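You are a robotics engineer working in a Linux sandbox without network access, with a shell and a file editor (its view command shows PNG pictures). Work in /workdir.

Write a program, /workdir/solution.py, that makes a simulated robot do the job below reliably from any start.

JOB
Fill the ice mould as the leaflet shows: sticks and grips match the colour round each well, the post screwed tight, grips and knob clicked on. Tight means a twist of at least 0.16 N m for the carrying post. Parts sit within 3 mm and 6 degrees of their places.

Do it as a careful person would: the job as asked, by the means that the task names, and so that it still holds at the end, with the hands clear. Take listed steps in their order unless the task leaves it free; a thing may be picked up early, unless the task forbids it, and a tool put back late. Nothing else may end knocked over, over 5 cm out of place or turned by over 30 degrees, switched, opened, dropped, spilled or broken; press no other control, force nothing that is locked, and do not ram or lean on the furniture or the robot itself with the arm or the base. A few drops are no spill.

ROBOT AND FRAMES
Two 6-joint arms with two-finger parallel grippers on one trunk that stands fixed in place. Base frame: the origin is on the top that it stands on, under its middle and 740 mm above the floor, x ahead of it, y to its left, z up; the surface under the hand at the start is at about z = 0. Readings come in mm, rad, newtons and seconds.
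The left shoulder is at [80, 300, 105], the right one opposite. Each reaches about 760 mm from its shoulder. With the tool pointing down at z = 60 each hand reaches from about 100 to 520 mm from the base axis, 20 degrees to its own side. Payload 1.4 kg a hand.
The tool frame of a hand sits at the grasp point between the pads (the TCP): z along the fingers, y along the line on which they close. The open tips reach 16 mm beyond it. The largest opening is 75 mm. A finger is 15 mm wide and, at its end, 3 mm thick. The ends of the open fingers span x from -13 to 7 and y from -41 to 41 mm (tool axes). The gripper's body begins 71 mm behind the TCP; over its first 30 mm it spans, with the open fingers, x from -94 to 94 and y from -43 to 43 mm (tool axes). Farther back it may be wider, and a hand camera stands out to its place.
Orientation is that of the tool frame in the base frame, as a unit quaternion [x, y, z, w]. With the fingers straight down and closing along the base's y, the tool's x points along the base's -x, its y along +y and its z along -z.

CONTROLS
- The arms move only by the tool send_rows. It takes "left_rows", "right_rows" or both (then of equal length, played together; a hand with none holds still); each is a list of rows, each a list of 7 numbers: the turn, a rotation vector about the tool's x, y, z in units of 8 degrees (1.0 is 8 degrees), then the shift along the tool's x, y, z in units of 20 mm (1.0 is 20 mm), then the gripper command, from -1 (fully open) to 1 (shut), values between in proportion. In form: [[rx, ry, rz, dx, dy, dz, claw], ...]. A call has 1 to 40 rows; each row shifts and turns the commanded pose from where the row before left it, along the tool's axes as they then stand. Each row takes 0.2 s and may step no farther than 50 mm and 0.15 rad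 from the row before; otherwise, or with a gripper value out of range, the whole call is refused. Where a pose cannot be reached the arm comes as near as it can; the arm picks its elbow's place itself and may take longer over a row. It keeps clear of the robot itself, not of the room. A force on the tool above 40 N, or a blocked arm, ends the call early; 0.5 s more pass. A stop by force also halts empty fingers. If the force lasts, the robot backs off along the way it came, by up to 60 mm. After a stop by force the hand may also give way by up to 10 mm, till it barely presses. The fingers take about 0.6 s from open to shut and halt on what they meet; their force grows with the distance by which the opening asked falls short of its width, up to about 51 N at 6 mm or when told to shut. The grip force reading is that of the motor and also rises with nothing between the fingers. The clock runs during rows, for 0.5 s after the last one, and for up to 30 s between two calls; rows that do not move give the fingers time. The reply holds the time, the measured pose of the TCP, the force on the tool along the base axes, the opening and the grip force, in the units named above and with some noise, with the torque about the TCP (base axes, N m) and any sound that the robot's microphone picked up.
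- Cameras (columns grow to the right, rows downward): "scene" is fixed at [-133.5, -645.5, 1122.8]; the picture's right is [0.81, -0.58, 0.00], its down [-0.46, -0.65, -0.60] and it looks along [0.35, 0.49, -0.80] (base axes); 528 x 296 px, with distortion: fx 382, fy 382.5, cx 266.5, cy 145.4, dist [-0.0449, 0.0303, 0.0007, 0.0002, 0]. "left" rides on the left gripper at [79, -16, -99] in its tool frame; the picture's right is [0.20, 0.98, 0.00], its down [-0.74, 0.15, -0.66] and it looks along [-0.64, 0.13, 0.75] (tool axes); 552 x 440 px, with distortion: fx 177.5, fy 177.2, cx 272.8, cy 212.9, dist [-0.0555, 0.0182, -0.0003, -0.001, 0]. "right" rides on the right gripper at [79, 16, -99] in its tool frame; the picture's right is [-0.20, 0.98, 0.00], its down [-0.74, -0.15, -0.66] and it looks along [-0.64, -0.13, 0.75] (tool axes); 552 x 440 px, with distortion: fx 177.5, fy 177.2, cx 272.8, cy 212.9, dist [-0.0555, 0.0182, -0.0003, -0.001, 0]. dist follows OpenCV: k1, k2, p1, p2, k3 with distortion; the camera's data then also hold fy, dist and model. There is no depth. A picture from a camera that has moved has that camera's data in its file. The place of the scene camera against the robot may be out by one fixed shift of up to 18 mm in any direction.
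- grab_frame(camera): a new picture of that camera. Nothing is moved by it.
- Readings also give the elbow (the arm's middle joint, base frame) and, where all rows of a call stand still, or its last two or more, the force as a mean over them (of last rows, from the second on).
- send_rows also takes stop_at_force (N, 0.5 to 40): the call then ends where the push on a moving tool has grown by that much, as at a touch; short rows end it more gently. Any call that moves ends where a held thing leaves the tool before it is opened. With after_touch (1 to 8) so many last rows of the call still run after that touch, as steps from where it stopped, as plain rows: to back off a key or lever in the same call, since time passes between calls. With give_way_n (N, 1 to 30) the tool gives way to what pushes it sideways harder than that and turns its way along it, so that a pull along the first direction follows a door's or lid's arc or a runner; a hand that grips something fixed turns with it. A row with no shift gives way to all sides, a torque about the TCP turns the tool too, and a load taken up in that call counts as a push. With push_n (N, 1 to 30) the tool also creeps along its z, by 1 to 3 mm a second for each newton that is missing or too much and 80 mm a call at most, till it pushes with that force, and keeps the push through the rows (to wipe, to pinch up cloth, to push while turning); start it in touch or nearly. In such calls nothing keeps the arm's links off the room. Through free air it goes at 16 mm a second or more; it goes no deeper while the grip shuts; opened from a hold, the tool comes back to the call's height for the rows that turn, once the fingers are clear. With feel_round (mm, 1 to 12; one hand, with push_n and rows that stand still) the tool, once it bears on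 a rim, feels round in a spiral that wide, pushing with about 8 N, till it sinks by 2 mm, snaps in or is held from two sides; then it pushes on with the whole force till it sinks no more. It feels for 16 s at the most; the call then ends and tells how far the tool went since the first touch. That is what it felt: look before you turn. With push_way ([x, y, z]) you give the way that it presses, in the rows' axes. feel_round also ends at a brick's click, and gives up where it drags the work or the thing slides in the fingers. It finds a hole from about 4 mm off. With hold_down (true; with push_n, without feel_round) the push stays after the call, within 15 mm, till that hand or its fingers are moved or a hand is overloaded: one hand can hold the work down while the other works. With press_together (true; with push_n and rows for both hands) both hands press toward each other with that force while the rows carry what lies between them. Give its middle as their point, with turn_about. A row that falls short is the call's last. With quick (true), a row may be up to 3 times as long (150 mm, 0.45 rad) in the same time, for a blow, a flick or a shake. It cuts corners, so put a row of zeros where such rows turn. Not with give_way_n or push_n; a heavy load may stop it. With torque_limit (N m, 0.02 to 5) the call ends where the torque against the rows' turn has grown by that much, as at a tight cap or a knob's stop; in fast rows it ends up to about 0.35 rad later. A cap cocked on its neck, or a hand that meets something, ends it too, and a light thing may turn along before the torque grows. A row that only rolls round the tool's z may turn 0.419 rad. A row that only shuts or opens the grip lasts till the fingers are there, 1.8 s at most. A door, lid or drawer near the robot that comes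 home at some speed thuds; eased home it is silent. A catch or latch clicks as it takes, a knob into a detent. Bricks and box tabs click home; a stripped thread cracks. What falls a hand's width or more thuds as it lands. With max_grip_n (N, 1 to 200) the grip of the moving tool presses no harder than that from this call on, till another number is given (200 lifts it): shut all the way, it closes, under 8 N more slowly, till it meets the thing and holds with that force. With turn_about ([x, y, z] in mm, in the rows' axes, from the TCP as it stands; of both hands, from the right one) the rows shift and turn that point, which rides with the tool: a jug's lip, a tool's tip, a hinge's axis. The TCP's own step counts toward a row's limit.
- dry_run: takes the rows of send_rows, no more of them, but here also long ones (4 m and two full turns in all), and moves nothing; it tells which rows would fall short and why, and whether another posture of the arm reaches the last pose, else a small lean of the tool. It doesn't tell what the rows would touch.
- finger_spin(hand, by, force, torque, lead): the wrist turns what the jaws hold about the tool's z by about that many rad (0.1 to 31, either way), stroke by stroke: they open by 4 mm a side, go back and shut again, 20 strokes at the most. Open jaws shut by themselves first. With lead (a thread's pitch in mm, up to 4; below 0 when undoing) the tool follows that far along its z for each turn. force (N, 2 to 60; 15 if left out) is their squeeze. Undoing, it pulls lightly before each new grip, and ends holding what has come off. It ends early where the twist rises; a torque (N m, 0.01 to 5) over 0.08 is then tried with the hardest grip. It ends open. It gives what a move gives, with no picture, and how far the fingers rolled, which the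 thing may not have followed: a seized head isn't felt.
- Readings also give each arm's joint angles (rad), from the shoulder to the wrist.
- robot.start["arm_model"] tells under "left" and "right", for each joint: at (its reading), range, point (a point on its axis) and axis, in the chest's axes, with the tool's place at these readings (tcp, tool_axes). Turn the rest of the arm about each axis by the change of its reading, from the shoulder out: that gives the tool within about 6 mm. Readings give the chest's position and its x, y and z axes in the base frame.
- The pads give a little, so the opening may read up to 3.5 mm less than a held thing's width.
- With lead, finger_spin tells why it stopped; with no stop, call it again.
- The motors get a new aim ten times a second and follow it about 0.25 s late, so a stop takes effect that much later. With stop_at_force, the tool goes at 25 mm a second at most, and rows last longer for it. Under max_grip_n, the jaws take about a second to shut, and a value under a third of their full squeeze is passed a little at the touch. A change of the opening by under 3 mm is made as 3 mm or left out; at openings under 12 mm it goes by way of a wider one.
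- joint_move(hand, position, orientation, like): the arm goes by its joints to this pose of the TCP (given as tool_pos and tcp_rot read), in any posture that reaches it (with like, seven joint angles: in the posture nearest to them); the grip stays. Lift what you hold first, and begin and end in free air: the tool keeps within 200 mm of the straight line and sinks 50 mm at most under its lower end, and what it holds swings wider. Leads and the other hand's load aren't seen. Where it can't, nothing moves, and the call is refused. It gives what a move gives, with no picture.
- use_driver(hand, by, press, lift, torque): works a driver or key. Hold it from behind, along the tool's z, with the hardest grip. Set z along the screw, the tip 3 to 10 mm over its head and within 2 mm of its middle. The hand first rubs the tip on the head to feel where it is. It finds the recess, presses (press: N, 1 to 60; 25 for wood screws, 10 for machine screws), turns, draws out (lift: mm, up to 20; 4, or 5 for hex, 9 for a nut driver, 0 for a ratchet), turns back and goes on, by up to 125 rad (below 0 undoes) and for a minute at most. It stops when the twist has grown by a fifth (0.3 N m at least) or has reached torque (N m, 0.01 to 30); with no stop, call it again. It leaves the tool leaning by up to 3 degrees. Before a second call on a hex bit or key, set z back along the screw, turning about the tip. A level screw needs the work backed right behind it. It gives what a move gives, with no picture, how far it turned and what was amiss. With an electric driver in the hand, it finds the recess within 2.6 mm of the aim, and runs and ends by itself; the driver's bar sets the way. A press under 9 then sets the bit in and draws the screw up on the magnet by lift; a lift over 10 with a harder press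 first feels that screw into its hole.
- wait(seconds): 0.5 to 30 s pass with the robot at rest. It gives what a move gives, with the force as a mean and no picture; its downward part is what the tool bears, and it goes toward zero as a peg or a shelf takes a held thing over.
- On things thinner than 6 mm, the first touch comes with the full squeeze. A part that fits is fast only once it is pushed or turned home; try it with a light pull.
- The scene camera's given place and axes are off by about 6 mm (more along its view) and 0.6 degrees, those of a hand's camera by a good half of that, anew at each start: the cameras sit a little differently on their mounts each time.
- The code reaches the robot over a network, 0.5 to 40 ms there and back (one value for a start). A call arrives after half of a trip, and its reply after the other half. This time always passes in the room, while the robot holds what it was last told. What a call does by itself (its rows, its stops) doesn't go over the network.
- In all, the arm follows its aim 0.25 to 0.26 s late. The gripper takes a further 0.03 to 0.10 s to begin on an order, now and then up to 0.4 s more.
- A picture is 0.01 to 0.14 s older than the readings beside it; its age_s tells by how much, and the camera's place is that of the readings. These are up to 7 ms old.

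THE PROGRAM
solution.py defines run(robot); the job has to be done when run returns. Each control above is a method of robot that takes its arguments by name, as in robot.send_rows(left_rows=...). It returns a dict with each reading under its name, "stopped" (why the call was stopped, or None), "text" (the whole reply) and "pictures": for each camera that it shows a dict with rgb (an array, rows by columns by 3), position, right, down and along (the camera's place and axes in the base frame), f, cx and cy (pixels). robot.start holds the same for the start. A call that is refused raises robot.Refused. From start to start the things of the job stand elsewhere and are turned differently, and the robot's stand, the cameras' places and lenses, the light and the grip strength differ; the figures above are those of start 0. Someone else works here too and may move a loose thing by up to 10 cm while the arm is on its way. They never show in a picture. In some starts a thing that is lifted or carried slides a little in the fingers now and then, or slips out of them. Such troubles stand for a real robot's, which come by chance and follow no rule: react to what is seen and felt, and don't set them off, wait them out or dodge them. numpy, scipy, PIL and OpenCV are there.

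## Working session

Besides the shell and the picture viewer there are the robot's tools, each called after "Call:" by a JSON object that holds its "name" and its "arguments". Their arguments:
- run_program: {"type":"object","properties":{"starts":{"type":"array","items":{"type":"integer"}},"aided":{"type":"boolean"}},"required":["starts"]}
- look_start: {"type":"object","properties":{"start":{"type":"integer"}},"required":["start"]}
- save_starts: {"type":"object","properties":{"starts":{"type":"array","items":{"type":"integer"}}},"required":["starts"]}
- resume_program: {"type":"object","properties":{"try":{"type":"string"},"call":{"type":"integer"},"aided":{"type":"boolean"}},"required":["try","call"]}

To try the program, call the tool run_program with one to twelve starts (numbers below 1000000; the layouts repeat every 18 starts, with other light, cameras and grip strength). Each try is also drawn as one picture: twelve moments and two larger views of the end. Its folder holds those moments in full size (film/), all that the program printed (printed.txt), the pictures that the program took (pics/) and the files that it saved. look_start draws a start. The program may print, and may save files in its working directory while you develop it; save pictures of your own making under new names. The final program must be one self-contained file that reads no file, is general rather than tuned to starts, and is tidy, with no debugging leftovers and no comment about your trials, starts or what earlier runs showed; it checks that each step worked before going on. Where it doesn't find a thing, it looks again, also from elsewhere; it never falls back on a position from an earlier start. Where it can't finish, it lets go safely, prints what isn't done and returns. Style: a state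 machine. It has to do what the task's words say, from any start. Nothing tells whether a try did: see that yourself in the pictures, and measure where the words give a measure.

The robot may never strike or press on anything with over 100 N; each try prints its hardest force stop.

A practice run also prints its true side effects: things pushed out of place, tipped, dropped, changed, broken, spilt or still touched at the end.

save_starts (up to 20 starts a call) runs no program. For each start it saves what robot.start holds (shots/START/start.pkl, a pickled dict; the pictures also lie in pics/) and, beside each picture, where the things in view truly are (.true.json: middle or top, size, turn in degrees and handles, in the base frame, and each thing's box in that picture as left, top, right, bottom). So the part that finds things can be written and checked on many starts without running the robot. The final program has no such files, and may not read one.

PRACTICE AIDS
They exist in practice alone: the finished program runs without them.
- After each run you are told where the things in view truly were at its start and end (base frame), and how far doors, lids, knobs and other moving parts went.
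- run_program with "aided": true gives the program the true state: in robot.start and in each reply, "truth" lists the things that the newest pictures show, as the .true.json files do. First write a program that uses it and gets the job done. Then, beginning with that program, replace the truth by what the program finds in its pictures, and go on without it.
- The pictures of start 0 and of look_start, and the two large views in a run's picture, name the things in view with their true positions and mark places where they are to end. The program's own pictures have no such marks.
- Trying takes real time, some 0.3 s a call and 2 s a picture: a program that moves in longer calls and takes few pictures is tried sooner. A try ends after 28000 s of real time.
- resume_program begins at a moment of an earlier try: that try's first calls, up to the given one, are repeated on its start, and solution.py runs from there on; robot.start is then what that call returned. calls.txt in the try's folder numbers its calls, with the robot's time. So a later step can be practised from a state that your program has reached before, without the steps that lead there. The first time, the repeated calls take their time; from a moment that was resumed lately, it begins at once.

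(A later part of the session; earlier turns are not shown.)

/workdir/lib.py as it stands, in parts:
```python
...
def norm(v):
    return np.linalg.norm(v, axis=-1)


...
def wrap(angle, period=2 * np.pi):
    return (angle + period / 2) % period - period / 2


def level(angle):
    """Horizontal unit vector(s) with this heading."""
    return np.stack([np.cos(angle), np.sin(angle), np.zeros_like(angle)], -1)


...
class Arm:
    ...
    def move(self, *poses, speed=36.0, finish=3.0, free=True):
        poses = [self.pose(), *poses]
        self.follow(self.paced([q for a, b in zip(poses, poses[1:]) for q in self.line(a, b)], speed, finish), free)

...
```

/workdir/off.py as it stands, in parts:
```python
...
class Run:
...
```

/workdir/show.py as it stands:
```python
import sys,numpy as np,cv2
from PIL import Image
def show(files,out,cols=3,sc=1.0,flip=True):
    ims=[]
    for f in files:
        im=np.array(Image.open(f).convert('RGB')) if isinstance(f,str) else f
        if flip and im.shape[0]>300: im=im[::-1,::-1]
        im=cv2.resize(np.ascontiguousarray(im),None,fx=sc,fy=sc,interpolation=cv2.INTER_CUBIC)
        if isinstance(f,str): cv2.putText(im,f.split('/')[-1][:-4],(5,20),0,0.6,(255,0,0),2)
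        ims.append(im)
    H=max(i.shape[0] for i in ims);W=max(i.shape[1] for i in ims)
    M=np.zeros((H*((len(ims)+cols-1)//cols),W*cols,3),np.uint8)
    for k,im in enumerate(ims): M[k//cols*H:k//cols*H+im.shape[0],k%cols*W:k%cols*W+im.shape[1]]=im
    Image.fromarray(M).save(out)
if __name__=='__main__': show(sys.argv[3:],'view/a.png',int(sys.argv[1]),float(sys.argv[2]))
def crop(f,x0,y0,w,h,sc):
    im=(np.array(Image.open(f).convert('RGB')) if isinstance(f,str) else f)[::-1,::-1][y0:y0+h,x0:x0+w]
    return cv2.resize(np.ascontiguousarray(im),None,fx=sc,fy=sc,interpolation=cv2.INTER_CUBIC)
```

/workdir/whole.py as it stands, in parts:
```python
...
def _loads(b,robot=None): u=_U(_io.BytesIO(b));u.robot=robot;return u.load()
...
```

```bash
cd /workdir && cat src/g_table.py src/d_hand.py src/z_dev.py; cat off.py
```

```text
# ---------------------------------------------------------------- what is where

Site = namedtuple("Site", "kind well")   # the well is None for the block's middle
POST = Site("post", None)
SITES = [POST, *(Site(kind, k) for kind in ("tube", "stick", "grip") for k in range(6)), Site("knob", None)]
TRAY_SIDE = {"post": "right", "tube": "left", "stick": "left", "grip": "right", "knob": "right"}
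PARKED = {side: Pose([210, 470 * s, 220], attitude(0.85 * s, 0.3)) for side, s in SIDE.items()}


def in_block(site, height):
    """A point on a site's axis, in the block's frame."""
    return height * UP + (0 if site.well is None else WELL_CIRCLE * level(site.well * np.pi / 3))


class Table:
    """What is known of the things on the table."""

    def __init__(self):
        self.block, self.votes, self.begun = None, np.zeros((6, 3)), False
        self.loose, self.vacated, self.seen, self.filled = [], [], [], []

    def colour(self, site):
        return COLOURS[self.votes[site.well].argmax()] if site.kind in ("stick", "grip") else None

    def seated(self, site):
        """The part that belongs on a site, in the block's frame."""
        return Part(site.kind, self.colour(site), in_block(site, HANDLING[site.kind].seat))

    def solids(self, without=None):
        return [*(part for part in self.loose if part is not without),
                *(self.seated(site).moved(self.block.frame()) for site in self.filled)]

    def perched(self, site):
        """The loose parts that stand right on a site."""
        return [part for part in self.loose if norm((part.foot - self.block.frame()(in_block(site, 0)))[:2]) < 10]

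    def next_sites(self):
        """The empty sites of the first step that isn't finished."""
        empty = [site for site in SITES if site not in self.filled]
        return [site for site in empty if site.kind == empty[0].kind]

    def missing(self, load=None):
        """How many parts of each kind and colour are needed but not found."""
        needed = Counter((site.kind, self.colour(site)) for site in SITES if site not in self.filled)
        return needed - Counter((part.kind, part.colour) for part in [*self.loose, load] if part)

    def bounds(self):
        """Two corners of the area that the block and the parts take up."""
        spread = np.array([self.block.centre + BLOCK_RADIUS * level(heading) for heading in (0.0, np.pi / 2, -np.pi / 2)]
                          + [foot + [15, 0, 0] for foot in self.seen])
        return spread.min(0), spread.max(0)

    def obstacles(self, arm, without=None, site=None):
        """All that an arm has to keep clear of; with a site, apart from what lies right under the fingers there."""
        other = -SIDE[arm.side]
        unseen = max([TRAY_TOP + SHAPES[kind][-1][2] for kind, _ in self.missing(arm.load)], default=0)
        cylinders = [[*arm.foot[:2], 60, 115], [*arm.foot[:2], 38, 180], [60, 300 * other, 70, 500], [210, 470 * other, 140, 500],
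                     [0, 0, 60, 600], wall(np.zeros(2), np.pi, 600)]   # the robot itself and its camera's pole
        if self.block is None:
            return Obstacles([*cylinders, wall(np.zeros(2), 0.0, unseen)])
        centre, (low, high) = self.block.centre, self.bounds()
        cylinders += [wall(high + 25, 0.0, 60), wall(high + 60, 0.0, 600)]
        cylinders += [wall(high + 70, np.pi / 2, 100), wall(low - 70, -np.pi / 2, 100)]
        cylinders += [wall(centre + 125 * level(heading), heading, unseen) for heading in np.pi / 2 * np.arange(1, 4)]
        top = BLOCK_TOP + (unseen if self.begun else 0) - (12 if site else 0)
        cylinders += [[*centre[:2], BLOCK_RADIUS + 1, top], [*centre[:2], 5, BLOCK_TOP + 15]]
        for part in self.solids(without):
            if not site or norm((part.foot - self.block.frame()(in_block(site, 0)))[:2]) > 5:
                cylinders += part.cylinders()
        return Obstacles(cylinders)

    def find_block(self, view):
        """The block's frame from a search of the whole picture, with the wells numbered as before; or None."""
        seated = [self.seated(site) for site in self.filled]
        frame = find_block(view, seated, self.block.turn if self.block else 0.0)
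        if frame is None:
            return None
        votes = ring_colours(view, frame, [part.moved(frame) for part in seated])
        steps = max((0, 1, -1), key=lambda k: (np.roll(votes, -k, 0) * self.votes).sum())
        return frame @ Pose(np.zeros(3), rot_z(steps * np.pi / 3))

    def refit(self, view, part, aside=4.0, reaches=(7, 5, 3, 2), start=0.0):
        sunk = -1 if part.lies() else COLLAR.get(part.kind, -1)
        return Fit(view, part.shifted(start), standing(aside, 1.0), self.solids(part), sunk, reaches)

    def seek(self, view, part):
        """The part's fit at its known place, or else a good one close by."""
        fit = self.refit(view, part)
        if fit.agreed < 0.5 and fit.shown > 0.4:
            starts = np.vstack([10 * k * level(np.arange(6 * k) * np.pi / (3 * k)) for k in (1, 2)])
            near = max((self.refit(view, part, start=start) for start in starts), key=lambda fit: fit.agreed * (fit.shown > 0.5))
            fit = near if near.shown > 0.5 and near.agreed > 0.68 else fit
        return fit

    def review(self, view, parts):
        """Corrects the places of parts that the picture shows well; forgets those that are gone, and gives them."""
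        gone = []
        for part in (part for part in parts if steep(view, part.foot)):
            fit = self.seek(view, part)
            if fit.shown > 0.7 and fit.agreed < 0.3:
                gone.append(part)
            elif fit.shown > 0.7 and fit.agreed > 0.68 and norm(fit.part.foot - part.foot) > 6:
                part.foot = fit.part.foot
        self.loose = [part for part in self.loose if part not in gone]
        return gone

    def places(self, step):
        """A grid over the table, and over the bare block once a part may have got there."""
        x, y = np.meshgrid(np.arange(70, 600, step), np.arange(-640, 560, step), indexing="ij")
        places = np.stack([x, y, np.full_like(x, TRAY_TOP)], -1).reshape(-1, 3)
        on_block = norm((places - self.block.centre)[:, :2]) < BLOCK_RADIUS + 5
        places[on_block, 2] = BLOCK_TOP
        return places if self.begun and not self.filled else places[~on_block]

    def search(self, views, kinds):
        for (kind, colour), count in sorted(self.missing().items(), key=lambda item: item[0][1] is None):
            if kind in kinds:
                found = search_parts(views, kind, colour, count, self.solids(), self.places(3.0))
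                self.loose += found
                self.seen += [part.foot for part in found]

    def search_fallen(self, views):
        places, (low, high) = self.places(4.0), self.bounds()
        places = places[(places[:, 0] < high[0] + 25) & (places[:, 1] > low[1] - 70) & (places[:, 1] < high[1] + 70)]
        return max((search_fallen(views, kind, colour, self.solids(), places) for kind, colour in self.missing()),
                   key=lambda found: found[0])

    def take(self, part):
        self.loose.remove(part)
        self.begun = True
        if part.kind not in COLLAR and not part.lies() and part.foot[2] < BLOCK_TOP:
            self.vacated.append(part.foot)

    def free_spots(self):
        """Flat places: on the trays where something has stood, or on the block while that is bare."""
        if not self.filled:
            return list(self.block.frame()(25 * level(np.pi / 6 + np.arange(6) * np.pi / 3)))
        return [spot for spot in self.vacated if all(norm((spot - part.foot)[:2]) > part.radius + 28 for part in self.loose)]


# ---------------------------------------------------------------- choosing the next move

# A part is taken by an arm with the tool at a pose, and brought to a site, stood on a spot, or laid down as shown.
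Move = namedtuple("Move", "merit side part grasp site spot laid", defaults=(None,) * 6)
NO_MOVE = Move(-np.inf)
GOOD_MOVE, FAIR_MOVE = 11.0, 0.0
LEANS = np.arange(-0.32, 0.85, 0.07)


def placing_stance(table, arm, load, site, spot, part=None):
    """The best stance for bringing a load to a site or spot; the part is that load while it still stands on the table."""
    obstacles = table.obstacles(arm, without=part, site=site)
    if site is None:
        return best_stance(arm, load, spot, HOVER, obstacles)
    handling, clicking = HANDLING[site.kind], site.kind in CLICKING
    lowest = handling.seat - 2 if clicking else handling.steps[-1][0]
    return best_stance(arm, load, table.block.frame()(in_block(site, lowest)), max(handling.entry + 20 - lowest, HOVER),
                       obstacles, clicking)


def best_move(table, arm, parts, site, spot, liked_lean):
    """The best way for one arm to bring one of the parts to a site or spot; nearer parts are tried first."""
    best, placing = NO_MOVE, {}
    for part in sorted(parts, key=lambda part: norm(part.foot - arm.foot)):
        obstacles = table.obstacles(arm, without=part)
        for lean in sorted(LEANS, key=lambda lean: abs(lean - liked_lean)):
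            load, cost = held(part, lean), 8 * abs(lean - liked_lean)
            if best.merit > BEST_STANCE - 2 - cost:
                break
            if lean not in placing:
                placing[lean] = placing_stance(table, arm, load, site, spot, part)[0]
            if placing[lean] - cost > best.merit:
                merit, heading = best_stance(arm, load, part.foot, HOVER, obstacles)
                if min(merit, placing[lean]) - cost > best.merit:
                    best = Move(min(merit, placing[lean]) - cost, arm.side, part, upright(load, part.foot, heading), site, spot)
        if best.merit >= min(GOOD_MOVE, max(placing.values()) - 3):
            break
    return best


def lying_stances(table, arms, part, lying, most_lean):
    """The ways of having a part in the hand as it lies or would lie: each as its merit, the arm and the load."""
    for arm in arms.values():
        obstacles = table.obstacles(arm, without=part)
        for share, lean, way in product((1.0, 0.72, 0.55), np.arange(0.7, most_lean, 0.1), (1, -1)):
            load = held(part, way * lean, share)
            merit = stance_merit(arm, toppled(load, lying).shifted(7 * UP), HANDLING[part.kind].opening, HOVER, obstacles)
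            if merit > -np.inf:
                yield merit, arm, load


def righting_move(table, arms, part, lying):
    """The best way to take a part, lying so, with such a lean that a turn of the hand stands it on a free spot."""
    best = NO_MOVE
    for (merit, arm, load), spot in product(lying_stances(table, arms, part, lying, 1.55), table.free_spots()):
        if merit > best.merit:
            merit = min(merit, placing_stance(table, arm, load, None, spot, part)[0])
            best = Move(merit, arm.side, part, toppled(load, lying), None, spot) if merit > best.merit else best
    return best


def fallen_move(table, arms, part):
    """Stands a lying part up; or first lays it on a free spot so that this can be done."""
    best, takings = righting_move(table, arms, part, part), list(lying_stances(table, arms, part, part, 2.45))
    obstacles = {side: table.obstacles(arm, without=part) for side, arm in arms.items()}
    for spot, heading in product(table.free_spots(), np.arange(12) * np.pi / 6):
        laid = part.laid(spot, heading)
        if best.merit > FAIR_MOVE or obstacles["left"].clearance(laid.surface() + 10 * UP) < 7:
            continue
        move = NO_MOVE
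        for merit, arm, load in takings:
            pose = toppled(load, laid).shifted(7 * UP)
            merit = min(merit, stance_merit(arm, pose, HANDLING[part.kind].opening, HOVER, obstacles[arm.side], to_beat=move.merit))
            move = Move(merit, arm.side, part, toppled(load, part), laid=laid) if merit > move.merit else move
        if move.merit > best.merit and righting_move(table, arms, part, laid).merit > FAIR_MOVE + 2:
            best = move
    if best.side is None:
        raise Trouble("no arm can stand the fallen %s up" % part)
    return best


def next_move(table, arms, liked_lean):
    """Fills the farthest empty site first; where no arm reaches both part and site, one hands it on to the other."""
    sites = table.next_sites()
    near = arms[TRAY_SIDE[sites[0].kind]]
    far = arms[OTHER[near.side]]
    site = max(sites, key=lambda site: (len(table.perched(site)), norm(table.block.frame()(in_block(site, 0)) - near.foot)))
    parts = table.perched(site) or [part for part in table.loose if (part.kind, part.colour) == (site.kind, table.colour(site))]
    if all(part.lies() for part in parts):
        return fallen_move(table, arms, parts[0])
    parts = [part for part in parts if not part.lies()]
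    best = best_move(table, near, parts, site, None, liked_lean)
    if best.merit < GOOD_MOVE - 4:
        best = max(best, best_move(table, far, parts, site, None, liked_lean), key=lambda move: move.merit)
    if best.merit >= FAIR_MOVE:
        return best
    for giver, taker in ((near, near), (near, far), (far, near)):
        for spot in sorted(table.free_spots(), key=lambda spot: max(norm(spot - giver.foot), norm(spot - taker.foot)))[:3]:
            if best_move(table, taker, [Part(site.kind, table.colour(site), spot)], site, None, liked_lean).merit > FAIR_MOVE + 2:
                relay = best_move(table, giver, parts, None, spot, liked_lean)
                if relay.merit > FAIR_MOVE:
                    return relay
    if best.side is None:
        raise Trouble("no arm can bring the %s to its place" % table.seated(site))
    return best



# ---------------------------------------------------------------- the hand's own shape (tool frame)

FULL_GAP = 75.0
PAD = np.array([-1.0, 0.0, 10.0])


def finger_corners(gap, sign):
    """Corners of a finger and of the slide that carries it."""
    finger = [[7, 0, 16], [7, 2.5, 16], [-6, 0, 16], [7, 0, -58], [7, 24, -50], [-72, 0, -58], [-72, 4, -58], [-50, 0, -35]]
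    slide = [[x, y, z] for x in (8, -80) for y in (-40, 26) for z in (-57, -72)]
    return [(np.array(corners, float) + [0, gap / 2, 0]) * [1, sign, 1] for corners in (finger, slide)]


def hand_mask(view, mount):
    """Zero where the hand covers the picture."""
    free = np.ones(view.rgb.shape[:2], np.uint8)
    body = np.array([[x, y, z] for x in (10, -90) for y in (-46, 46) for z in (-70, -170)], float)
    for corners in [*finger_corners(view.gap, 1), *finger_corners(view.gap, -1), body]:
        cv2.fillConvexPoly(free, cv2.convexHull(np.round(view.pixels(corners, mount)).astype(np.int32)), 0)
    return cv2.erode(free, np.ones((5, 5)), borderValue=0).astype(np.float32)


def fit_fingers(views, mount):
    """The camera's place on the hand (shift, turn) from the fingers' outlines, and its information matrix."""
    lines = [((6.8, 18.8, -40), (6.8, 7.8, -13.8), 1, 14), ((6.8, 6.5, -9.1), (6.8, 2.8, 11.5), 1, 10),
             ((-49.5, 1.9, -35), (-13.6, -0.5, 4.4), -1, 18), ((6, 1.4, 16), (6, 1.6, 16), 0, 1)]
    points, tangents, outward = [], [], []
    for sign in (1, -1):
        for start, end, side, count in lines:
            line = (np.linspace(start, end, count) + [0, FULL_GAP / 2, 0]) * [1, sign, 1]
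            points += list(line)
            tangents += [unit(np.subtract(end, start) * [1, sign, 1])] * count
            outward += [[0, side * sign, side == 0]] * count
    points, tangents, outward = np.array(points), np.array(tangents), np.array(outward, float)
    grey = np.mean([view.rgb.mean(2) for view in views], 0)
    view, total, prior = views[0], np.zeros(6), np.diag(1 / np.array([4, 4, 4, 0.004, 0.004, 0.004]))
    for reach in (12, 9, 6, 4, 3, 2):
        at, normals = view.across(points, tangents, outward, remount(mount, total))
        offsets, steps = view.profiles(grey, at, normals, reach)
        errors, height = peaks(offsets, -steps)
        slopes = np.stack([((view.pixels(points, remount(mount, total + 1e-4 * e)) - at) * normals).sum(1) / 1e-4
                           for e in np.eye(6)], 1)
        step, information = robust_step(slopes, errors, (height > 15) / 0.6 ** 2, prior, -total, reach / 3)
        total += step
    return total, information


def remount(mount, error):
    return Pose(mount.p + error[:3], rot(error[3:]) @ mount.R)


@lru_cache
def hand_points(side, gap):
    """Points all over the hand's surface, camera included."""
    points = []
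    for sign in (1, -1):
        for z in np.linspace(16, -58, 11):
            thick, back = np.interp(z, [-58, -50, -12, 16], [24, 23, 7, 2.5]), max(-6 - 0.88 * (16 - z), -75)
            points += [[7 + u * (back - 7), sign * (gap / 2 + thick * (1 - u) + 2.5 * u), z]
                       for u in np.linspace(0, 1, int((7 - back) / 10) + 2)]
            points += [[x, sign * gap / 2, z] for x in (7, back)]
        points += [[x, sign * y, -58] for x in np.linspace(-80, 7, 8) for y in (0, gap / 4, gap / 2, gap / 2 + 24)]
    points += [[x, y, z] for x in np.linspace(-90, 10, 9) for y in np.linspace(-43, 43, 7) for z in (-71, -86, -101)
               if z == -71 or x in (-90, 10) or abs(y) == 43]
    points += [[-44 + 33 * np.cos(a), 33 * np.sin(a), z] for z in range(-115, -200, -20) for a in np.arange(12) * np.pi / 6]
    points += [[x, -SIDE[side] * 0.19 * x + y, -112] for x in np.linspace(15, 80, 6) for y in (-9, 9)]
    around = unit(np.array([d for d in np.ndindex(3, 3, 3) if d != (1, 1, 1)]) - 1.0)
    return np.vstack([points, [93, -SIDE[side] * 18, -110] + 19 * around])



# ---- dev only
import pickle as _pickle, time as _time, io as _io, glob as _glob, sys as _sys
np.set_printoptions(precision=2,suppress=True,linewidth=200)
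_CFG=dict(stop=None,resume=None,patch=None)
class _P(_pickle.Pickler):
    def persistent_id(s,o):
        if isinstance(o,_Rec): return ('robot',)
        if isinstance(o,type) and globals().get(o.__name__) is o and o.__name__ in('Job','Arm','Table','Pose','Part','Block','Site','Move','View','State','Lying'): return ('cls',o.__name__)
        if isinstance(o,np.ndarray) and o.ndim==3 and o.size>1e5: return ('none',)
        if isinstance(o,np.ndarray) and o.ndim==2 and o.size>1e5: return ('mask',np.packbits(o>.5).tobytes(),o.shape)
class _U(_pickle.Unpickler):
    robot=None
    def persistent_load(s,i):
        if i[0]=='mask': return np.unpackbits(np.frombuffer(i[1],np.uint8))[:i[2][0]*i[2][1]].reshape(i[2]).astype(np.float32)
        return s.robot if i[0]=='robot' else None if i[0]=='none' else globals()[i[1]]
def _dumps(o): b=_io.BytesIO();_P(b).dump(o);return b.getvalue()
def _loads(b,robot=None): u=_U(_io.BytesIO(b));u.robot=robot;return u.load()
class _Rec:
    def __init__(s,robot):
        s._r=robot;s.start=robot.start;s.Refused=robot.Refused;s.f=open('rec.pkl','wb');s.n=0;s.dt=[];_pickle.dump(('start',{},robot.start),s.f);s.truth=robot.start.get('truth');s.t=0;s.last=None
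    def note(s,tag,**kw): _pickle.dump(('note',tag,dict(kw,n=s.n)),s.f);s.f.flush()
    def __getattr__(s,name):
        fn=getattr(s._r,name)
        def call(**kw):
            t=_time.time();r=fn(**kw);s.dt.append((name,_time.time()-t,r.get('time')));s.n+=1;_pickle.dump((name,kw,r),s.f);s.f.flush();s.t=r.get('time') or s.t
            if r.get('truth'): s.truth=r['truth']
            ex=[l for l in r.get('text','').split('\n') if l and not l.startswith(('left_','right_','chest','time','taken')) and 'joints allow' not in l]
            if name!='dry_run' and (ex or r.get('stopped')): print('   #%d %s:'%(s.n,name),r.get('stopped'),ex)
            return r
        return call
def _true(job,kind,near):
    """things of a kind near a point, in my block frame (z from the table)"""
    T=job.robot.truth or [];b=[t for t in T if 'block' in t['name']]
    if b: job.robot.tb=b[0]
    b=job.robot.__dict__.get('tb')
    if not b or job.table.block is None: return None
    B=job.table.block;tb=Block(*b['centre'][:2],B.turn+wrap(np.radians(b['yaw']+120)-B.turn,np.pi/3));G=B.frame()@tb.frame().inverse()
    L=[(G(np.array([*t['centre'][:2],t['foot_top_z'][0]],float)),t['tilt'],t['name']) for t in T if kind in t['name']]
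    return min(L,key=lambda l:norm(l[0]-near)) if L else None
def _instrument():
    if 'Job' not in globals(): return
    look=Arm.look
    def _look(s):
        v=look(s);s.robot.note('look',data=_dumps(dict(side=s.side,pose=v.pose,tool=s.pose(),mount=s.mount,load=s.load,q=s.q,play=s.play,gap=s.gap)));return v
    Arm.look=_look
    follow=Arm.follow
    def _follow(s,path,free=True):
        follow(s,path,free);g=s.pose(path[-1]);p=s.pose()
        if not free or norm(p.p-g.p)>4: print('      #%d follow%s err'%(s.robot.n,'' if free else '*'),p.p-g.p,'rot %.0f'%(1000*norm(rotvec(p.R@g.R.T))),'F',s.force,'T',s.torque,'gap',s.gap)
    Arm.follow=_follow
    rock=Arm.rock
    def _rock(s,*a): print('      ROCK',s.load.kind);rock(s,*a)
    Arm.rock=_rock
    press=Arm.press
    def _press(s,q,f): press(s,q,f);print('      #%d press'%s.robot.n,f[-1],s.pose().p-s.pose(q).p,'F',s.force,'T',s.torque,s.sounds)
    Arm.press=_press
    jaws=Arm.jaws
    def _jaws(s,*a): p=s.pose().p;jaws(s,*a);print('      #%d jaws'%s.robot.n,a,'gap',s.gap,'moved',s.pose().p-p,'F',s.force,'T',s.torque)
    Arm.jaws=_jaws
    cal=Arm.calibrate
    def _cal(s,si,f):
        r=cal(s,si,f);print('      cal',len(si),'misfit %.2f'%r[1],r[0].centre,'%.1f'%np.degrees(r[0].turn),s.offsets*1000,s.base(s.foot)[2].round(1));return r
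    Arm.calibrate=_cal
    init=Fit.__init__
    def _init(s,view,part,*a,**k):
        init(s,view,part,*a,**k);fr=_sys._getframe(1);who=fr.f_code.co_name
        while who in('refit','seek'): fr=fr.f_back;who=fr.f_code.co_name
        if who in('pick','check') or who=='review' and s.agreed<.5 and s.shown>.5: print('      fit[%s] %s shown %.2f agreed %.2f moved'%(who,part,s.shown,s.agreed),s.part.foot-part.foot)
    Fit.__init__=_init
    global fit_load
    fl=fit_load
    def fit_load(v,tool,load,so,settle,knocked):
        r=fl(v,tool,load,so,settle,knocked);d=r.foot-load.foot
        if norm(d)>0: print('      load moved along %.1f across %.1f y %.1f pivot %.1f'%(d@load.axis,d@np.cross([0,1,0],load.axis),d[1],np.degrees(np.cross(load.axis,r.axis)[1])))
        return r
    sf=Table.search_fallen
    def _sf(s,v): r=sf(s,v);print('      search_fallen %.2f'%r[0],r[1] and (str(r[1]),r[1].middle(),r[1].axis));return r
    Table.search_fallen=_sf
    sight=Job.sight
    def _sight(s,**k):
        b=s.table.block;v=sight(s,**k);t=''
        if s.arm.load and s.move.site:
            f=s.arm.pose()(s.arm.load.foot);tr=_true(s,s.arm.load.kind,f);t='offset %s'%s.load_offset()+(' true-seen %s tilt %s'%(tr[0]-f,tr[1]) if tr else '')
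        print('      #%d sight dblock'%s.robot.n,s.frame.p-b.centre,'tilt',(1000*s.frame.R[:2,2]).round(),t);return v
    Job.sight=_sight
    def wrapstate(st):
        fn=getattr(Job,st.name.lower())
        def f(s,*a):
            r=s.robot
            if _sys._getframe(1).f_code.co_name=='run':
                r.note('state',state=st.name,job=_dumps(s));m=s.move;x=''
                if st is State.PICK: x='%s %s at %s -> %s merit %.0f lean %.0f'%(m.side,m.part,m.part.foot,m.site or m.spot,m.merit,np.degrees(np.arccos(-m.grasp.R[2,2])))
                if st is not State.CHOOSE: print('#%d t=%.0f %s'%(r.n,r.t,st.name),x)
                if _CFG['stop'] and _CFG['stop'](s,st): return None
            o=fn(s,*a)
            if st is State.SURVEY:
                for p in s.table.loose: print('     ',p,p.foot)
            if st is State.FIND_FALLEN: p=s.table.loose[-1];print('      fallen',p,p.middle(),p.axis,_true(s,p.kind,p.foot))
            if st is State.PICK: print('      load',s.arm.load.foot,s.arm.load.axis)
            if st is State.CHECK:
                p=s.table.seated(s.move.site or POST).moved(s.frame);tr=_true(s,p.kind,p.foot)
                if tr: print('      TRUE',tr[2],tr[0]-p.foot,'z',tr[0][2],'tilt',tr[1])
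            return o
        setattr(Job,st.name.lower(),f)
    for st in State: wrapstate(st)
def _resumed(rec):
    name,n=_CFG['resume'];f=open(sorted(_glob.glob('/workdir/runs/%s*/rec.pkl'%name))[0],'rb');got=None
    while True:
        try: x=_pickle.load(f)
        except Exception: break
        if x[:2]==('note','state') and x[2]['n']==n and got is None: got=x[2]
    job=_loads(got['job'],rec);rec.n=n;st=State[got['state']]
    job.table.__dict__.setdefault('begun',True)
    for a in job.arms.values(): a.__dict__.setdefault('mishaps',[])
    for k,v in dict(spot=job.move.part.foot if job.move.part else None,unchecked=None,views=[],patience=job.troubles+3).items(): job.__dict__.setdefault(k,v)
    if _CFG['patch']: st=_CFG['patch'](job) or st
    job.run(st)
_run=globals().get('run')
def run(robot):
    import traceback
    t=_time.time();rec=_Rec(robot);out=_sys.stdout;_sys.stdout=open('log.txt','w',buffering=1);_instrument()
    try: _resumed(rec) if _CFG['resume'] else _run(rec)
    except Exception: traceback.print_exc(file=_sys.stdout)
    finally:
        _sys.stdout=out;L=open('log.txt').read().split('\n');print('\n'.join([l[:150] for l in L if re.match(r'[A-Z_]+: |Not done|The mould|\w*Error',l)][-12:]))
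        print('real %.0f s, cpu %.0f s, %d calls, sim %.0f s'%(_time.time()-t,_time.process_time(),rec.n,rec.t))
from whole import *
import whole
import pickle,glob,sys,time
from show import show
np.set_printoptions(precision=2,suppress=True,linewidth=200)
class Run:
    def __init__(s,name):
        s.dir=sorted(glob.glob('/workdir/runs/%s/'%name))[0];f=open(s.dir+'rec.pkl','rb');s.calls={};s.looks={};s.states=[];n=None;pend=[]
        while True:
            try: x=pickle.load(f)
            except Exception: break
            if x[0]=='start': s.start=x[2]
            elif x[0]=='note':
                if n is None: n=x[2]['n']
                if x[1]=='look': s.looks[x[2]['n']]=x[2]['data']
                if x[1]=='state': s.states.append(x[2])
            else: n=(n or 0)+1;s.calls[n]=x
    def job(s,n):
        st=[x for x in s.states if x['n']<=n][-1];j=whole._loads(st['job']);j.state=st["state"];j.table.__dict__.setdefault("begun",True);[a.__dict__.setdefault("mishaps",[]) for a in j.arms.values()];return j
    def view(s,n):
        d=whole._loads(s.looks[n]);r=s.calls[n][2];v=View(r['pictures'][d['side']]);v.__dict__.update(d);v.free*=hand_mask(v,v.mount);v.truth=r.get('truth');v.n=n;return v
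    def q(s,n,side): return np.delete(np.array(s.calls[n][2][side+'_joint angles']),2)
    def commands(s,n):
        """joint commands of the rows of call n (valid while never astray)"""
        out=None;cmd={h:forward(h,np.delete(np.array(s.start[h+'_joint angles']),2)) for h in SIDE}
        st=[x for x in s.states if x['n']<n][-1];j=whole._loads(st['job']);cmd={h:a.command for h,a in j.arms.items()}
        for k in range(st['n']+1,n+1):
            name,kw,r=s.calls[k]
            if name=="joint_move": cmd[kw["hand"]]=Pose(kw["position"],Rotation.from_quat(kw["orientation"]).as_matrix())
            if name=='send_rows':
                h='left' if 'left_rows' in kw else 'right';out=[]
                for row in kw[h+'_rows']:
                    cmd[h]=cmd[h]@Pose(np.array(row[3:6])*20,rot(np.radians(8)*np.array(row[:3])));out.append(inverse(h,cmd[h]))
        return h,np.array(out)
def draw(v,curves,sc=2,pose=None,box=None,col=(255,0,0)):
    im=cv2.resize(np.clip(v.rgb,0,255).astype(np.uint8),None,fx=sc,fy=sc,interpolation=cv2.INTER_CUBIC)
    for k,X in enumerate(curves):
        if len(X)==0: continue
        uv=v.pixels(X,pose) if X.shape[-1]==3 else X
        for u in uv:
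            if abs(u).max()<2000: cv2.circle(im,tuple(np.round(((u+.5)*sc-.5)*8).astype(int)),7,[(255,0,0),(0,255,255),(255,255,0),(0,0,255)][k%4] if col is None else col,-1,cv2.LINE_AA,3)
    if box is not None:
        x,y,w,h=[int(b*sc) for b in box];im=np.pad(im,((h,h),(w,w),(0,0)))[y+h-h//2:y+2*h-h//2,x+w-w//2:x+2*w-w//2]
    return im[::-1,::-1].copy()
def rings(b): return np.repeat(b.well(np.arange(6)),40,0)+RING_RADIUS*np.tile(level(np.arange(40)*np.pi/20),(6,1))
def out(ims,cols=3): show(ims,'/workdir/view/a.png',cols,flip=False)
class Done(BaseException): pass
class Replay:
    class Refused(Exception): pass
    def __init__(s,R,n=0,stop=10**9): s.R,s.start,s.n,s.stop=R,R.start,n,stop
    def __getattr__(s,name):
        def call(**kw):
            s.n+=1
            if s.n>s.stop or s.n not in s.R.calls: raise Done
            c=s.R.calls[s.n];assert c[0]==name,(s.n,c[0],name);return c[2]
        return call
def replay(R,n0=0,stop=10**9):
    rb=Replay(R,n0,stop)
    if n0: st=[x for x in R.states if x['n']==n0][0];j=whole._loads(st['job'],rb);s=State[st['state']]
    else: j=Job(rb);s=State.START
    try: j.run(s)
    except Done: pass
    return j
```

```bash
cd /workdir && export OMP_NUM_THREADS=1 && ls runs | grep -E '^02[0-2]' | tr '\n' ' '; cat > q_later.py <<'E'
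from off import *
import os
d=sorted(glob.glob('runs/%s*'%sys.argv[1]))[int(sys.argv[2])]
R=Run(os.path.basename(d));st=R.states
jl=whole._loads(st[-1]['job']);B=jl.table.block
prev={}
for n in sorted(R.calls):
    T=R.calls[n][2].get('truth')
    if not T: continue
    b=[t for t in T if 'block' in t['name']]
    if not b: continue
    b=b[0];turn=B.turn+wrap(np.radians(b['yaw']+120)-B.turn,np.pi/3)
    s=[x for x in st if x['n']<n][-1]
    for t in T:
        if not any(k in t['name'] for k in('stick','tube','grip')) or 'tray' in t['name']: continue
        c=np.array(t['centre'],float)-[*b['centre'][:2],0]
        if not 55<norm(c[:2])<73 or c[2]>{'s':46,'t':37,'g':78}['s' if 'stick' in t['name'] else 't' if 'tube' in t['name'] else 'g']: continue
        k=int(np.round((np.arctan2(c[1],c[0])-turn)/(np.pi/3)))%6
        o=c[:2]-64*level(turn+k*np.pi/3)[:2];key=(k,t['name'])
        if k==int(sys.argv[3]) and (key not in prev or norm(prev[key]-o)>0.3):
            j=whole._loads(s['job']);print(n,s['state'],j.move.site,key,o.round(1),c[2],'tilt',t['tilt'])
        prev[key]=o
print(T[0])
E
python q_later.py 021 0 1; python q_later.py 021 1 2;python q_later.py 021 2 3
```

```text
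020_start20 020_start22 020_start24 020_start25 020_start26 020_start27 020_start28 020_start30 020_start32 020_start33 020_start34 020_start35 021_start0 021_start1 021_start11 021_start12 021_start14 021_start16 021_start17 021_start2 021_start3 021_start5 021_start7 021_start9 022_start37 022_start38 022_start40 022_start42 022_start44 022_start45 022_start46 022_start48 022_start49 022_start50 022_start51 022_start53 115 RELEASE Site(kind='tube', well=1) (1, 'mould tube') [ 0.2 -0.6] 35.0 tilt 0
175 LOWER Site(kind='stick', well=1) (1, 'mould tube') [-0.8  0.4] 35.0 tilt 0
177 RELEASE Site(kind='stick', well=1) (1, 'beetroot stick') [-0.8  0.4] 44.0 tilt 0
236 LOWER Site(kind='grip', well=1) (1, 'beetroot stick') [-1.8  0.4] 44.0 tilt 0
246 LOWER Site(kind='grip', well=1) (1, 'mould tube') [0.2 1.4] 35.0 tilt 0
246 LOWER Site(kind='grip', well=1) (1, 'beetroot stick') [0.2 1.4] 44.0 tilt 0
248 LOWER Site(kind='grip', well=1) (1, 'mould tube') [1.2 0.4] 35.0 tilt 1
248 LOWER Site(kind='grip', well=1) (1, 'beetroot stick') [0.2 0.4] 44.0 tilt 1
258 LOWER Site(kind='grip', well=1) (1, 'mould tube') [1.2 1.4] 36.0 tilt 5
258 LOWER Site(kind='grip', well=1) (1, 'beetroot stick') [1.2 1.4] 45.0 tilt 5
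260 LOWER Site(kind='grip', well=1) (1, 'mould tube') [-0.8  0.4] 35.0 tilt 1
260 LOWER Site(kind='grip', well=1) (1, 'beetroot stick') [-0.8 -0.6] 44.0 tilt 1
262 LOWER Site(kind='grip', well=1) (1, 'mould tube') [0.2 0.4] 35.0 tilt 0
262 LOWER Site(kind='grip', well=1) (1, 'beetroot stick') [-0.8  0.4] 44.0 tilt 0
270 LOWER Site(kind='grip', well=1) (1, 'mould tube') [1.2 1.4] 35.0 tilt 2
270 LOWER Site(kind='grip', well=1) (1, 'beetroot stick') [0.2 1.4] 44.0 tilt 2
272 LOWER Site(kind='grip', well=1) (1, 'mould tube') [1.2 0.4] 35.0 tilt 1
274 LOWER Site(kind='grip', well=1) (1, 'beetroot stick') [0.2 0.4] 44.0 tilt 0
282 LOWER Site(kind='grip', well=1) (1, 'beetroot stick') [1.2 1.4] 44.0 tilt 0
284 LOWER Site(kind='grip', well=1) (1, 'mould tube') [0.2 0.4] 35.0 tilt 0
284 LOWER Site(kind='grip', well=1) (1, 'beetroot stick') [0.2 0.4] 44.0 tilt 0
286 LOWER Site(kind='grip', well=1) (1, 'mould tube') [ 0.2 -0.6] 35.0 tilt 0
294 LOWER Site(kind='grip', well=1) (1, 'mould tube') [0.2 0.4] 35.0 tilt 0
294 LOWER Site(kind='grip', well=1) (1, 'beetroot stick') [0.2 1.4] 44.0 tilt 0
296 LOWER Site(kind='grip', well=1) (1, 'mould tube') [1.2 1.4] 36.0 tilt 6
296 LOWER Site(kind='grip', well=1) (1, 'beetroot stick') [1.2 2.4] 45.0 tilt 6
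299 LOWER Site(kind='grip', well=1) (1, 'mould tube') [0.2 0.4] 35.0 tilt 0
299 LOWER Site(kind='grip', well=1) (1, 'beetroot stick') [0.2 0.4] 44.0 tilt 0
305 LOWER Site(kind='grip', well=1) (1, 'mould tube') [1.2 1.4] 36.0 tilt 4
305 LOWER Site(kind='grip', well=1) (1, 'beetroot stick') [2.2 3.4] 45.0 tilt 8
307 LOWER Site(kind='grip', well=1) (1, 'mould tube') [0.2 0.4] 35.0 tilt 0
307 LOWER Site(kind='grip', well=1) (1, 'beetroot stick') [-0.8 -0.6] 44.0 tilt 1
308 LOWER Site(kind='grip', well=1) (1, 'beetroot stick') [-1.8 -1.6] 44.0 tilt 1
309 LOWER Site(kind='grip', well=1) (1, 'mould tube') [1.2 0.4] 36.0 tilt 3
309 LOWER Site(kind='grip', well=1) (1, 'beetroot stick') [1.2 1.4] 45.0 tilt 3
311 LOWER Site(kind='grip', well=1) (1, 'mould tube') [0.2 0.4] 35.0 tilt 0
311 LOWER Site(kind='grip', well=1) (1, 'beetroot stick') [-0.8  0.4] 44.0 tilt 0
317 LOWER Site(kind='grip', well=1) (1, 'beetroot stick') [0.2 1.4] 44.0 tilt 2
319 LOWER Site(kind='grip', well=1) (1, 'mould tube') [ 0.2 -0.6] 35.0 tilt 0
319 LOWER Site(kind='grip', well=1) (1, 'beetroot stick') [0.2 0.4] 44.0 tilt 0
321 LOWER Site(kind='grip', well=1) (1, 'mould tube') [0.2 0.4] 35.0 tilt 0
327 LOWER Site(kind='grip', well=1) (1, 'beetroot stick') [1.2 1.4] 44.0 tilt 2
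329 LOWER Site(kind='grip', well=1) (1, 'mould tube') [1.2 1.4] 37.0 tilt 7
329 LOWER Site(kind='grip', well=1) (1, 'beetroot stick') [4.2 4.4] 45.0 tilt 11
331 LOWER Site(kind='grip', well=1) (1, 'mould tube') [0.2 0.4] 35.0 tilt 1
331 LOWER Site(kind='grip', well=1) (1, 'beetroot stick') [ 2.2 -1.6] 44.0 tilt 1
333 CLICK Site(kind='grip', well=1) (1, 'beetroot stick') [ 2.2 -0.6] 44.0 tilt 2
335 CLICK Site(kind='grip', well=1) (1, 'mould tube') [0.2 1.4] 36.0 tilt 3
335 CLICK Site(kind='grip', well=1) (1, 'beetroot stick') [ 3.2 -0.6] 44.0 tilt 3
348 LOWER Site(kind='grip', well=1) (1, 'mould tube') [0.2 0.4] 36.0 tilt 2
{'name': 'freezer block', 'centre': [353.0, -12.0, 22.0], 'size': [200.0, 200.0, 44.0], 'yaw': -84.0, 'tilt': 0, 'foot_top_z': [0.0, 44.0]}
{'name': 'freezer block', 'centre': [288.0, -51.0, 22.0], 'size': [200.0, 200.0, 44.0], 'yaw': -96.0, 'tilt': 0, 'foot_top_z': [0.0, 44.0]}
{'name': 'freezer block', 'centre': [313.0, -59.0, 22.0], 'size': [200.0, 200.0, 44.0], 'yaw': -84.0, 'tilt': 0, 'foot_top_z': [0.0, 44.0]}
```

```bash
cd /workdir && export OMP_NUM_THREADS=1 && cat ver.py && python ver.py 037 | cut -c1-220; ls runs/037_start123
```

```text
"""ver.py RUNPREFIX: twist, clicks, sounds, retries of each try"""
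import sys,glob,re
for d in sorted(glob.glob('runs/%s*/log.txt'%sys.argv[1]),key=lambda d:int(re.search(r'start(\d+)',d)[1])):
    L=open(d).read();sc=L[L.rfind(' SCREW'):];sc=sc[:re.search(r'\n#\d+ t=\S+ [A-Z]',sc).start()] if re.search(r'\n#\d+ t=\S+ [A-Z]',sc) else sc
    T=[float(re.search(r'T \[(.*?)\]',l)[1].split()[2]) for l in sc[sc.rfind('jaws (0,)'):].split('\n') if 'T [' in l]
    sounds=re.findall(r"heard: ([^']*)",L)
    P=re.findall(r'press (\S+) .*snap',L)
    print(d[5:-8],'strokes',sc.count('jaws (0, 12)'),'tighten',sc.count('jaws (0,)'),'Tz',T[:-2],'| sounds',{s:sounds.count(s) for s in set(sounds)},'rock',L.count('ROCK'),'align',L.count(' ALIGN'),'troubles',L.count(' RECOVER'),'checks',L.count('fit[check]'))
037_start123 strokes 8 tighten 1 Tz [0.15, 0.32, 0.41] | sounds {'snap': 7} rock 7 align 20 troubles 0 checks 21
037_start124 strokes 10 tighten 1 Tz [0.12, 0.33, 0.36] | sounds {'snap': 7} rock 8 align 23 troubles 0 checks 20
037_start125 strokes 13 tighten 1 Tz [0.07, 0.38, 0.41] | sounds {'snap': 7} rock 8 align 24 troubles 0 checks 20
037_start126 strokes 9 tighten 1 Tz [0.09, 0.3, 0.3, 0.36] | sounds {'snap': 7} rock 3 align 21 troubles 0 checks 20
037_start127 strokes 7 tighten 1 Tz [0.17, 0.34, 0.37] | sounds {'snap': 7} rock 8 align 20 troubles 1 checks 20
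037_start128 strokes 8 tighten 1 Tz [0.1, 0.27, 0.37] | sounds {'snap': 7} rock 8 align 23 troubles 1 checks 20
037_start129 strokes 13 tighten 1 Tz [0.2, 0.35, 0.09] | sounds {'snap': 7} rock 7 align 21 troubles 0 checks 20
037_start130 strokes 8 tighten 1 Tz [0.14, 0.33] | sounds {'snap': 7} rock 5 align 20 troubles 0 checks 20
037_start131 strokes 13 tighten 1 Tz [0.15, 0.42] | sounds {'snap': 7} rock 4 align 21 troubles 0 checks 20
037_start132 strokes 12 tighten 1 Tz [0.18, 0.37] | sounds {'snap': 7} rock 3 align 20 troubles 0 checks 20
037_start133 strokes 9 tighten 1 Tz [0.18, 0.32, 0.38] | sounds {'snap': 7} rock 4 align 20 troubles 0 checks 20
037_start134 strokes 10 tighten 1 Tz [0.18, 0.35, 0.38] | sounds {'snap': 7} rock 9 align 26 troubles 3 checks 20
calls.txt
film
film.png
log.txt
pics
printed.txt
rec.pkl
solution.py
```

```bash
cd /workdir && export OMP_NUM_THREADS=1 && cat > q_end.py <<'E'
from off import *
import os
rows=[]
for d in sorted(sum((glob.glob('runs/%s*'%p) for p in sys.argv[1:]),[])):
    R=Run(os.path.basename(d));T=None
    for n in sorted(R.calls)[::-1]:
        T=R.calls[n][2].get('truth')
        if T and sum('stick' in t['name'] and 'tray' not in t['name'] for t in T)==6 and any('block' in t['name'] for t in T): break
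    if n<max(R.calls)-40: print('skip',d);continue
    b=[t for t in T if 'block' in t['name']][0];W=np.array(b['centre'][:2])+64*level(np.radians(b['yaw']+120)+np.arange(6)*np.pi/3)[:,:2]
    near=lambda k,w:min((t for t in T if k in t['name']),key=lambda t:norm(np.array(t['centre'][:2])-w))
    for w in W:
        s,t,g=(near(k,w) for k in('stick','tube','grip'))
        r=[*(s['centre'][:2]-w),*(t['centre'][:2]-w),*(g['centre'][:2]-w),s['tilt'],t['tilt'],g['tilt'],s['centre'][2]]
        if norm(r[:6])<12: rows.append(r)
x=np.array(rows);print(len(x))
for k,l in((0,'stick'),(2,'tube'),(4,'grip')): print(l,'sd',x[:,k:k+2].std(0),np.percentile(norm(x[:,k:k+2]),[50,75,90,97,100]))
d=x[:,:2]-x[:,2:4];print('stick-tube',sorted(Counter(norm(d).round(1).tolist()).items()))
print('tilts',[sorted(Counter(x[:,k].tolist()).items()) for k in(6,7,8,9)])
print([t for t in T if 'stick' in t['name']][0],[t for t in T if 'tube' in t['name']][0],[t for t in T if 'grip' in t['name']][0])
E
python q_end.py 020 021 022
```

```text
19
stick sd [1.31 1.02] [1.54 1.9  2.28 2.59 2.8 ]
tube sd [0.76 0.59] [0.88 1.22 1.35 1.46 1.56]
grip sd [0.76 0.59] [0.88 1.22 1.35 1.46 1.56]
stick-tube [(0.0, 2), (1.0, 6), (1.4, 4), (2.0, 2), (2.2, 4), (2.8, 1)]
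tilts [[(0.0, 19)], [(0.0, 19)], [(0.0, 19)], [(44.0, 19)]]
{'name': 'cucumber stick', 'centre': [352.0, -62.0, 44.0], 'size': [23.0, 23.0, 60.0], 'yaw': -135.0, 'tilt': 0, 'foot_top_z': [14.0, 74.0]} {'name': 'mould tube', 'centre': [395.0, 42.0, 35.0], 'size': [34.0, 34.0, 50.0], 'yaw': -109.0, 'tilt': 0, 'foot_top_z': [10.0, 60.0]} {'name': 'green grip', 'centre': [354.0, -60.0, 76.0], 'size': [42.0, 42.0, 49.0], 'yaw': -51.0, 'tilt': 0, 'foot_top_z': [51.0, 100.0]}
```

```bash
cd /workdir && export OMP_NUM_THREADS=1 && cat > q_end.py <<'E'
from off import *
import os
rows=[]
for d in sorted(sum((glob.glob('runs/%s*'%p) for p in sys.argv[1:]),[])):
    R=Run(os.path.basename(d));hist={k:[] for k in range(6)};yaw=None
    for n in sorted(R.calls):
        T=R.calls[n][2].get('truth')
        b=[t for t in T or [] if 'block' in t['name']]
        if not b or n<60: continue
        b=b[0];yaw=np.radians(b['yaw']+120)
        W=np.array(b['centre'][:2])+64*level(yaw+np.arange(6)*np.pi/3)[:,:2]
        for k,w in enumerate(W):
            near=lambda kind,z:min((t for t in T if kind in t['name'] and abs(t['centre'][2]-z)<1.5 and norm(np.array(t['centre'][:2])-w)<7),key=lambda t:0,default=None)
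            s,t,g=near('stick',44),near('tube',35),near('grip',76)
            if s and t: hist[k].append((n,g is not None,s['centre'][:2]-w,t['centre'][:2]-w,s['tilt'],t['tilt']))
    for k,h in hist.items():
        a=[x for x in h if not x[1]];e=[x for x in h if x[1]]
        if len(a)>1 and e: rows.append([*a[1][2],*a[1][3],*e[-1][2],*e[-1][3],e[-1][4],e[-1][5]])
x=np.array(rows);print(len(x))
for k,l in((0,'stick first'),(2,'tube first'),(4,'stick end'),(6,'tube end')): print(l,'sd',x[:,k:k+2].std(0),np.percentile(norm(x[:,k:k+2]),[50,75,90,97,100]))
for k,l in((0,'first'),(4,'end')): print(l,'stick-tube',sorted(Counter(norm(x[:,k:k+2]-x[:,k+2:k+4]).round(1).tolist()).items()))
print('tilts',[sorted(Counter(x[:,k].tolist()).items()) for k in(8,9)])
print('corr',[np.corrcoef(x[:,k],x[:,4+k])[0,1].round(2) for k in(0,1)],'change sd',(x[:,4:6]-x[:,:2]).std(0))
E
python q_end.py 020 021 022
```

```text
21
stick first sd [1.7  1.07] [1.65 2.4  3.35 3.61 3.75]
tube first sd [0.64 0.51] [0.56 0.96 1.34 1.6  1.81]
stick end sd [1.26 0.99] [1.49 1.87 2.25 2.56 2.8 ]
tube end sd [0.74 0.6 ] [0.88 1.16 1.34 1.44 1.56]
first stick-tube [(0.0, 1), (1.0, 7), (1.4, 5), (2.0, 2), (2.2, 3), (2.8, 2), (3.0, 1)]
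end stick-tube [(0.0, 4), (1.0, 6), (1.4, 4), (2.0, 2), (2.2, 4), (2.8, 1)]
tilts [[(0.0, 21)], [(0.0, 21)]]
corr [np.float64(0.65), np.float64(0.58)] change sd [1.31 0.94]
```

```bash
cd /workdir && export OMP_NUM_THREADS=1 && cat > q_t.py <<'E'
from off import *
R=Run('022_start40')
for n in sorted(R.calls)[-75:]:
    T=R.calls[n][2].get('truth');s=[x for x in R.states if x['n']<n][-1]
    print(n,R.calls[n][0][:4],s['state'][:5],None if T is None else [sum(k in t['name'] and 'tray' not in t['name'] for t in T) for k in('stick','tube','grip','block')],end=' | ')
E
python q_t.py; echo; cat runs/022_start40/printed.txt | tail -5 | cut -c1-300; ls runs/022_start40
```

```text
627 send CLICK [6, 6, 1, 1] | 628 send RELEA [6, 6, 1, 1] | 629 send RELEA [6, 6, 1, 1] | 630 grab CHECK [6, 6, 1, 1] | 631 join PICK [6, 6, 1, 1] | 632 send PICK [6, 6, 1, 1] | 633 grab PICK [6, 6, 1, 1] | 634 send PICK [6, 6, 1, 1] | 635 grab PICK [6, 6, 1, 1] | 636 send PICK [6, 6, 1, 1] | 637 send PICK [6, 6, 1, 1] | 638 grab PICK [6, 6, 1, 1] | 639 join CARRY [6, 6, 1, 1] | 640 send CARRY [6, 6, 1, 1] | 641 grab ALIGN [6, 6, 1, 1] | 642 send ALIGN [6, 6, 1, 1] | 643 grab ALIGN [6, 6, 1, 1] | 644 send ALIGN [6, 6, 1, 1] | 645 grab ALIGN [6, 6, 1, 1] | 646 send LOWER [6, 6, 1, 1] | 647 send LOWER [6, 6, 1, 1] | 648 grab LOWER [6, 6, 1, 1] | 649 send LOWER [6, 6, 1, 1] | 650 grab LOWER [6, 6, 1, 1] | 651 send CLICK [6, 6, 1, 1] | 652 send CLICK [6, 6, 1, 1] | 653 send CLICK [6, 6, 1, 1] | 654 send RELEA [6, 6, 1, 1] | 655 send RELEA [6, 6, 1, 1] | 656 grab CHECK [6, 6, 1, 1] | 657 join PICK [6, 6, 1, 1] | 658 send PICK [6, 6, 1, 1] | 659 grab PICK [6, 6, 1, 1] | 660 send PICK [6, 6, 1, 1] | 661 grab PICK [6, 6, 1, 1] | 662 send PICK [6, 6, 1, 1] | 663 send PICK [6, 6, 1, 1] | 664 grab PICK [6, 6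, 1, 1] | 665 join CARRY [6, 6, 1, 1] | 666 send CARRY [6, 6, 1, 1] | 667 grab ALIGN [6, 6, 1, 1] | 668 send ALIGN [6, 6, 1, 1] | 669 grab ALIGN [6, 6, 1, 1] | 670 send LOWER [6, 6, 1, 1] | 671 send LOWER [6, 6, 1, 1] | 672 grab LOWER [6, 6, 1, 1] | 673 send LOWER [6, 6, 1, 1] | 674 send LOWER [6, 6, 1, 1] | 675 grab ALIGN [6, 6, 1, 1] | 676 send ALIGN [6, 6, 1, 1] | 677 grab ALIGN [6, 6, 1, 1] | 678 send ALIGN [6, 6, 1, 1] | 679 grab ALIGN [6, 6, 1, 1] | 680 send LOWER [6, 6, 1, 1] | 681 send LOWER [6, 6, 1, 1] | 682 grab LOWER [6, 6, 1, 1] | 683 send LOWER [6, 6, 1, 1] | 684 send LOWER [6, 6, 1, 1] | 685 grab ALIGN [6, 6, 1, 1] | 686 send ALIGN [6, 6, 1, 1] | 687 grab ALIGN [6, 6, 1, 1] | 688 send LOWER [6, 6, 1, 1] | 689 send LOWER [6, 6, 1, 1] | 690 grab LOWER [6, 6, 1, 1] | 691 send LOWER [6, 6, 1, 1] | 692 send CLICK [6, 6, 1, 1] | 693 send CLICK [6, 6, 1, 1] | 694 send CLICK [6, 6, 1, 1] | 695 send RELEA [6, 6, 1, 1] | 696 send RELEA [6, 6, 1, 1] | 697 grab CHECK [6, 6, 1, 1] | 698 send FINIS [6, 6, 1, 1] | 699 send FINIS [6, 6, 1, 1] | 700 join FINIS [6, 6, 1, 1] | 701 send FINIS [6, 6, 1, 1] | 
LOWER: the block isn't where it was
The mould is filled.
real 1823 s, cpu 56 s, 701 calls, sim 898 s
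calls.txt
film
film.png
log.txt
pics
printed.txt
rec.pkl
solution.py
```

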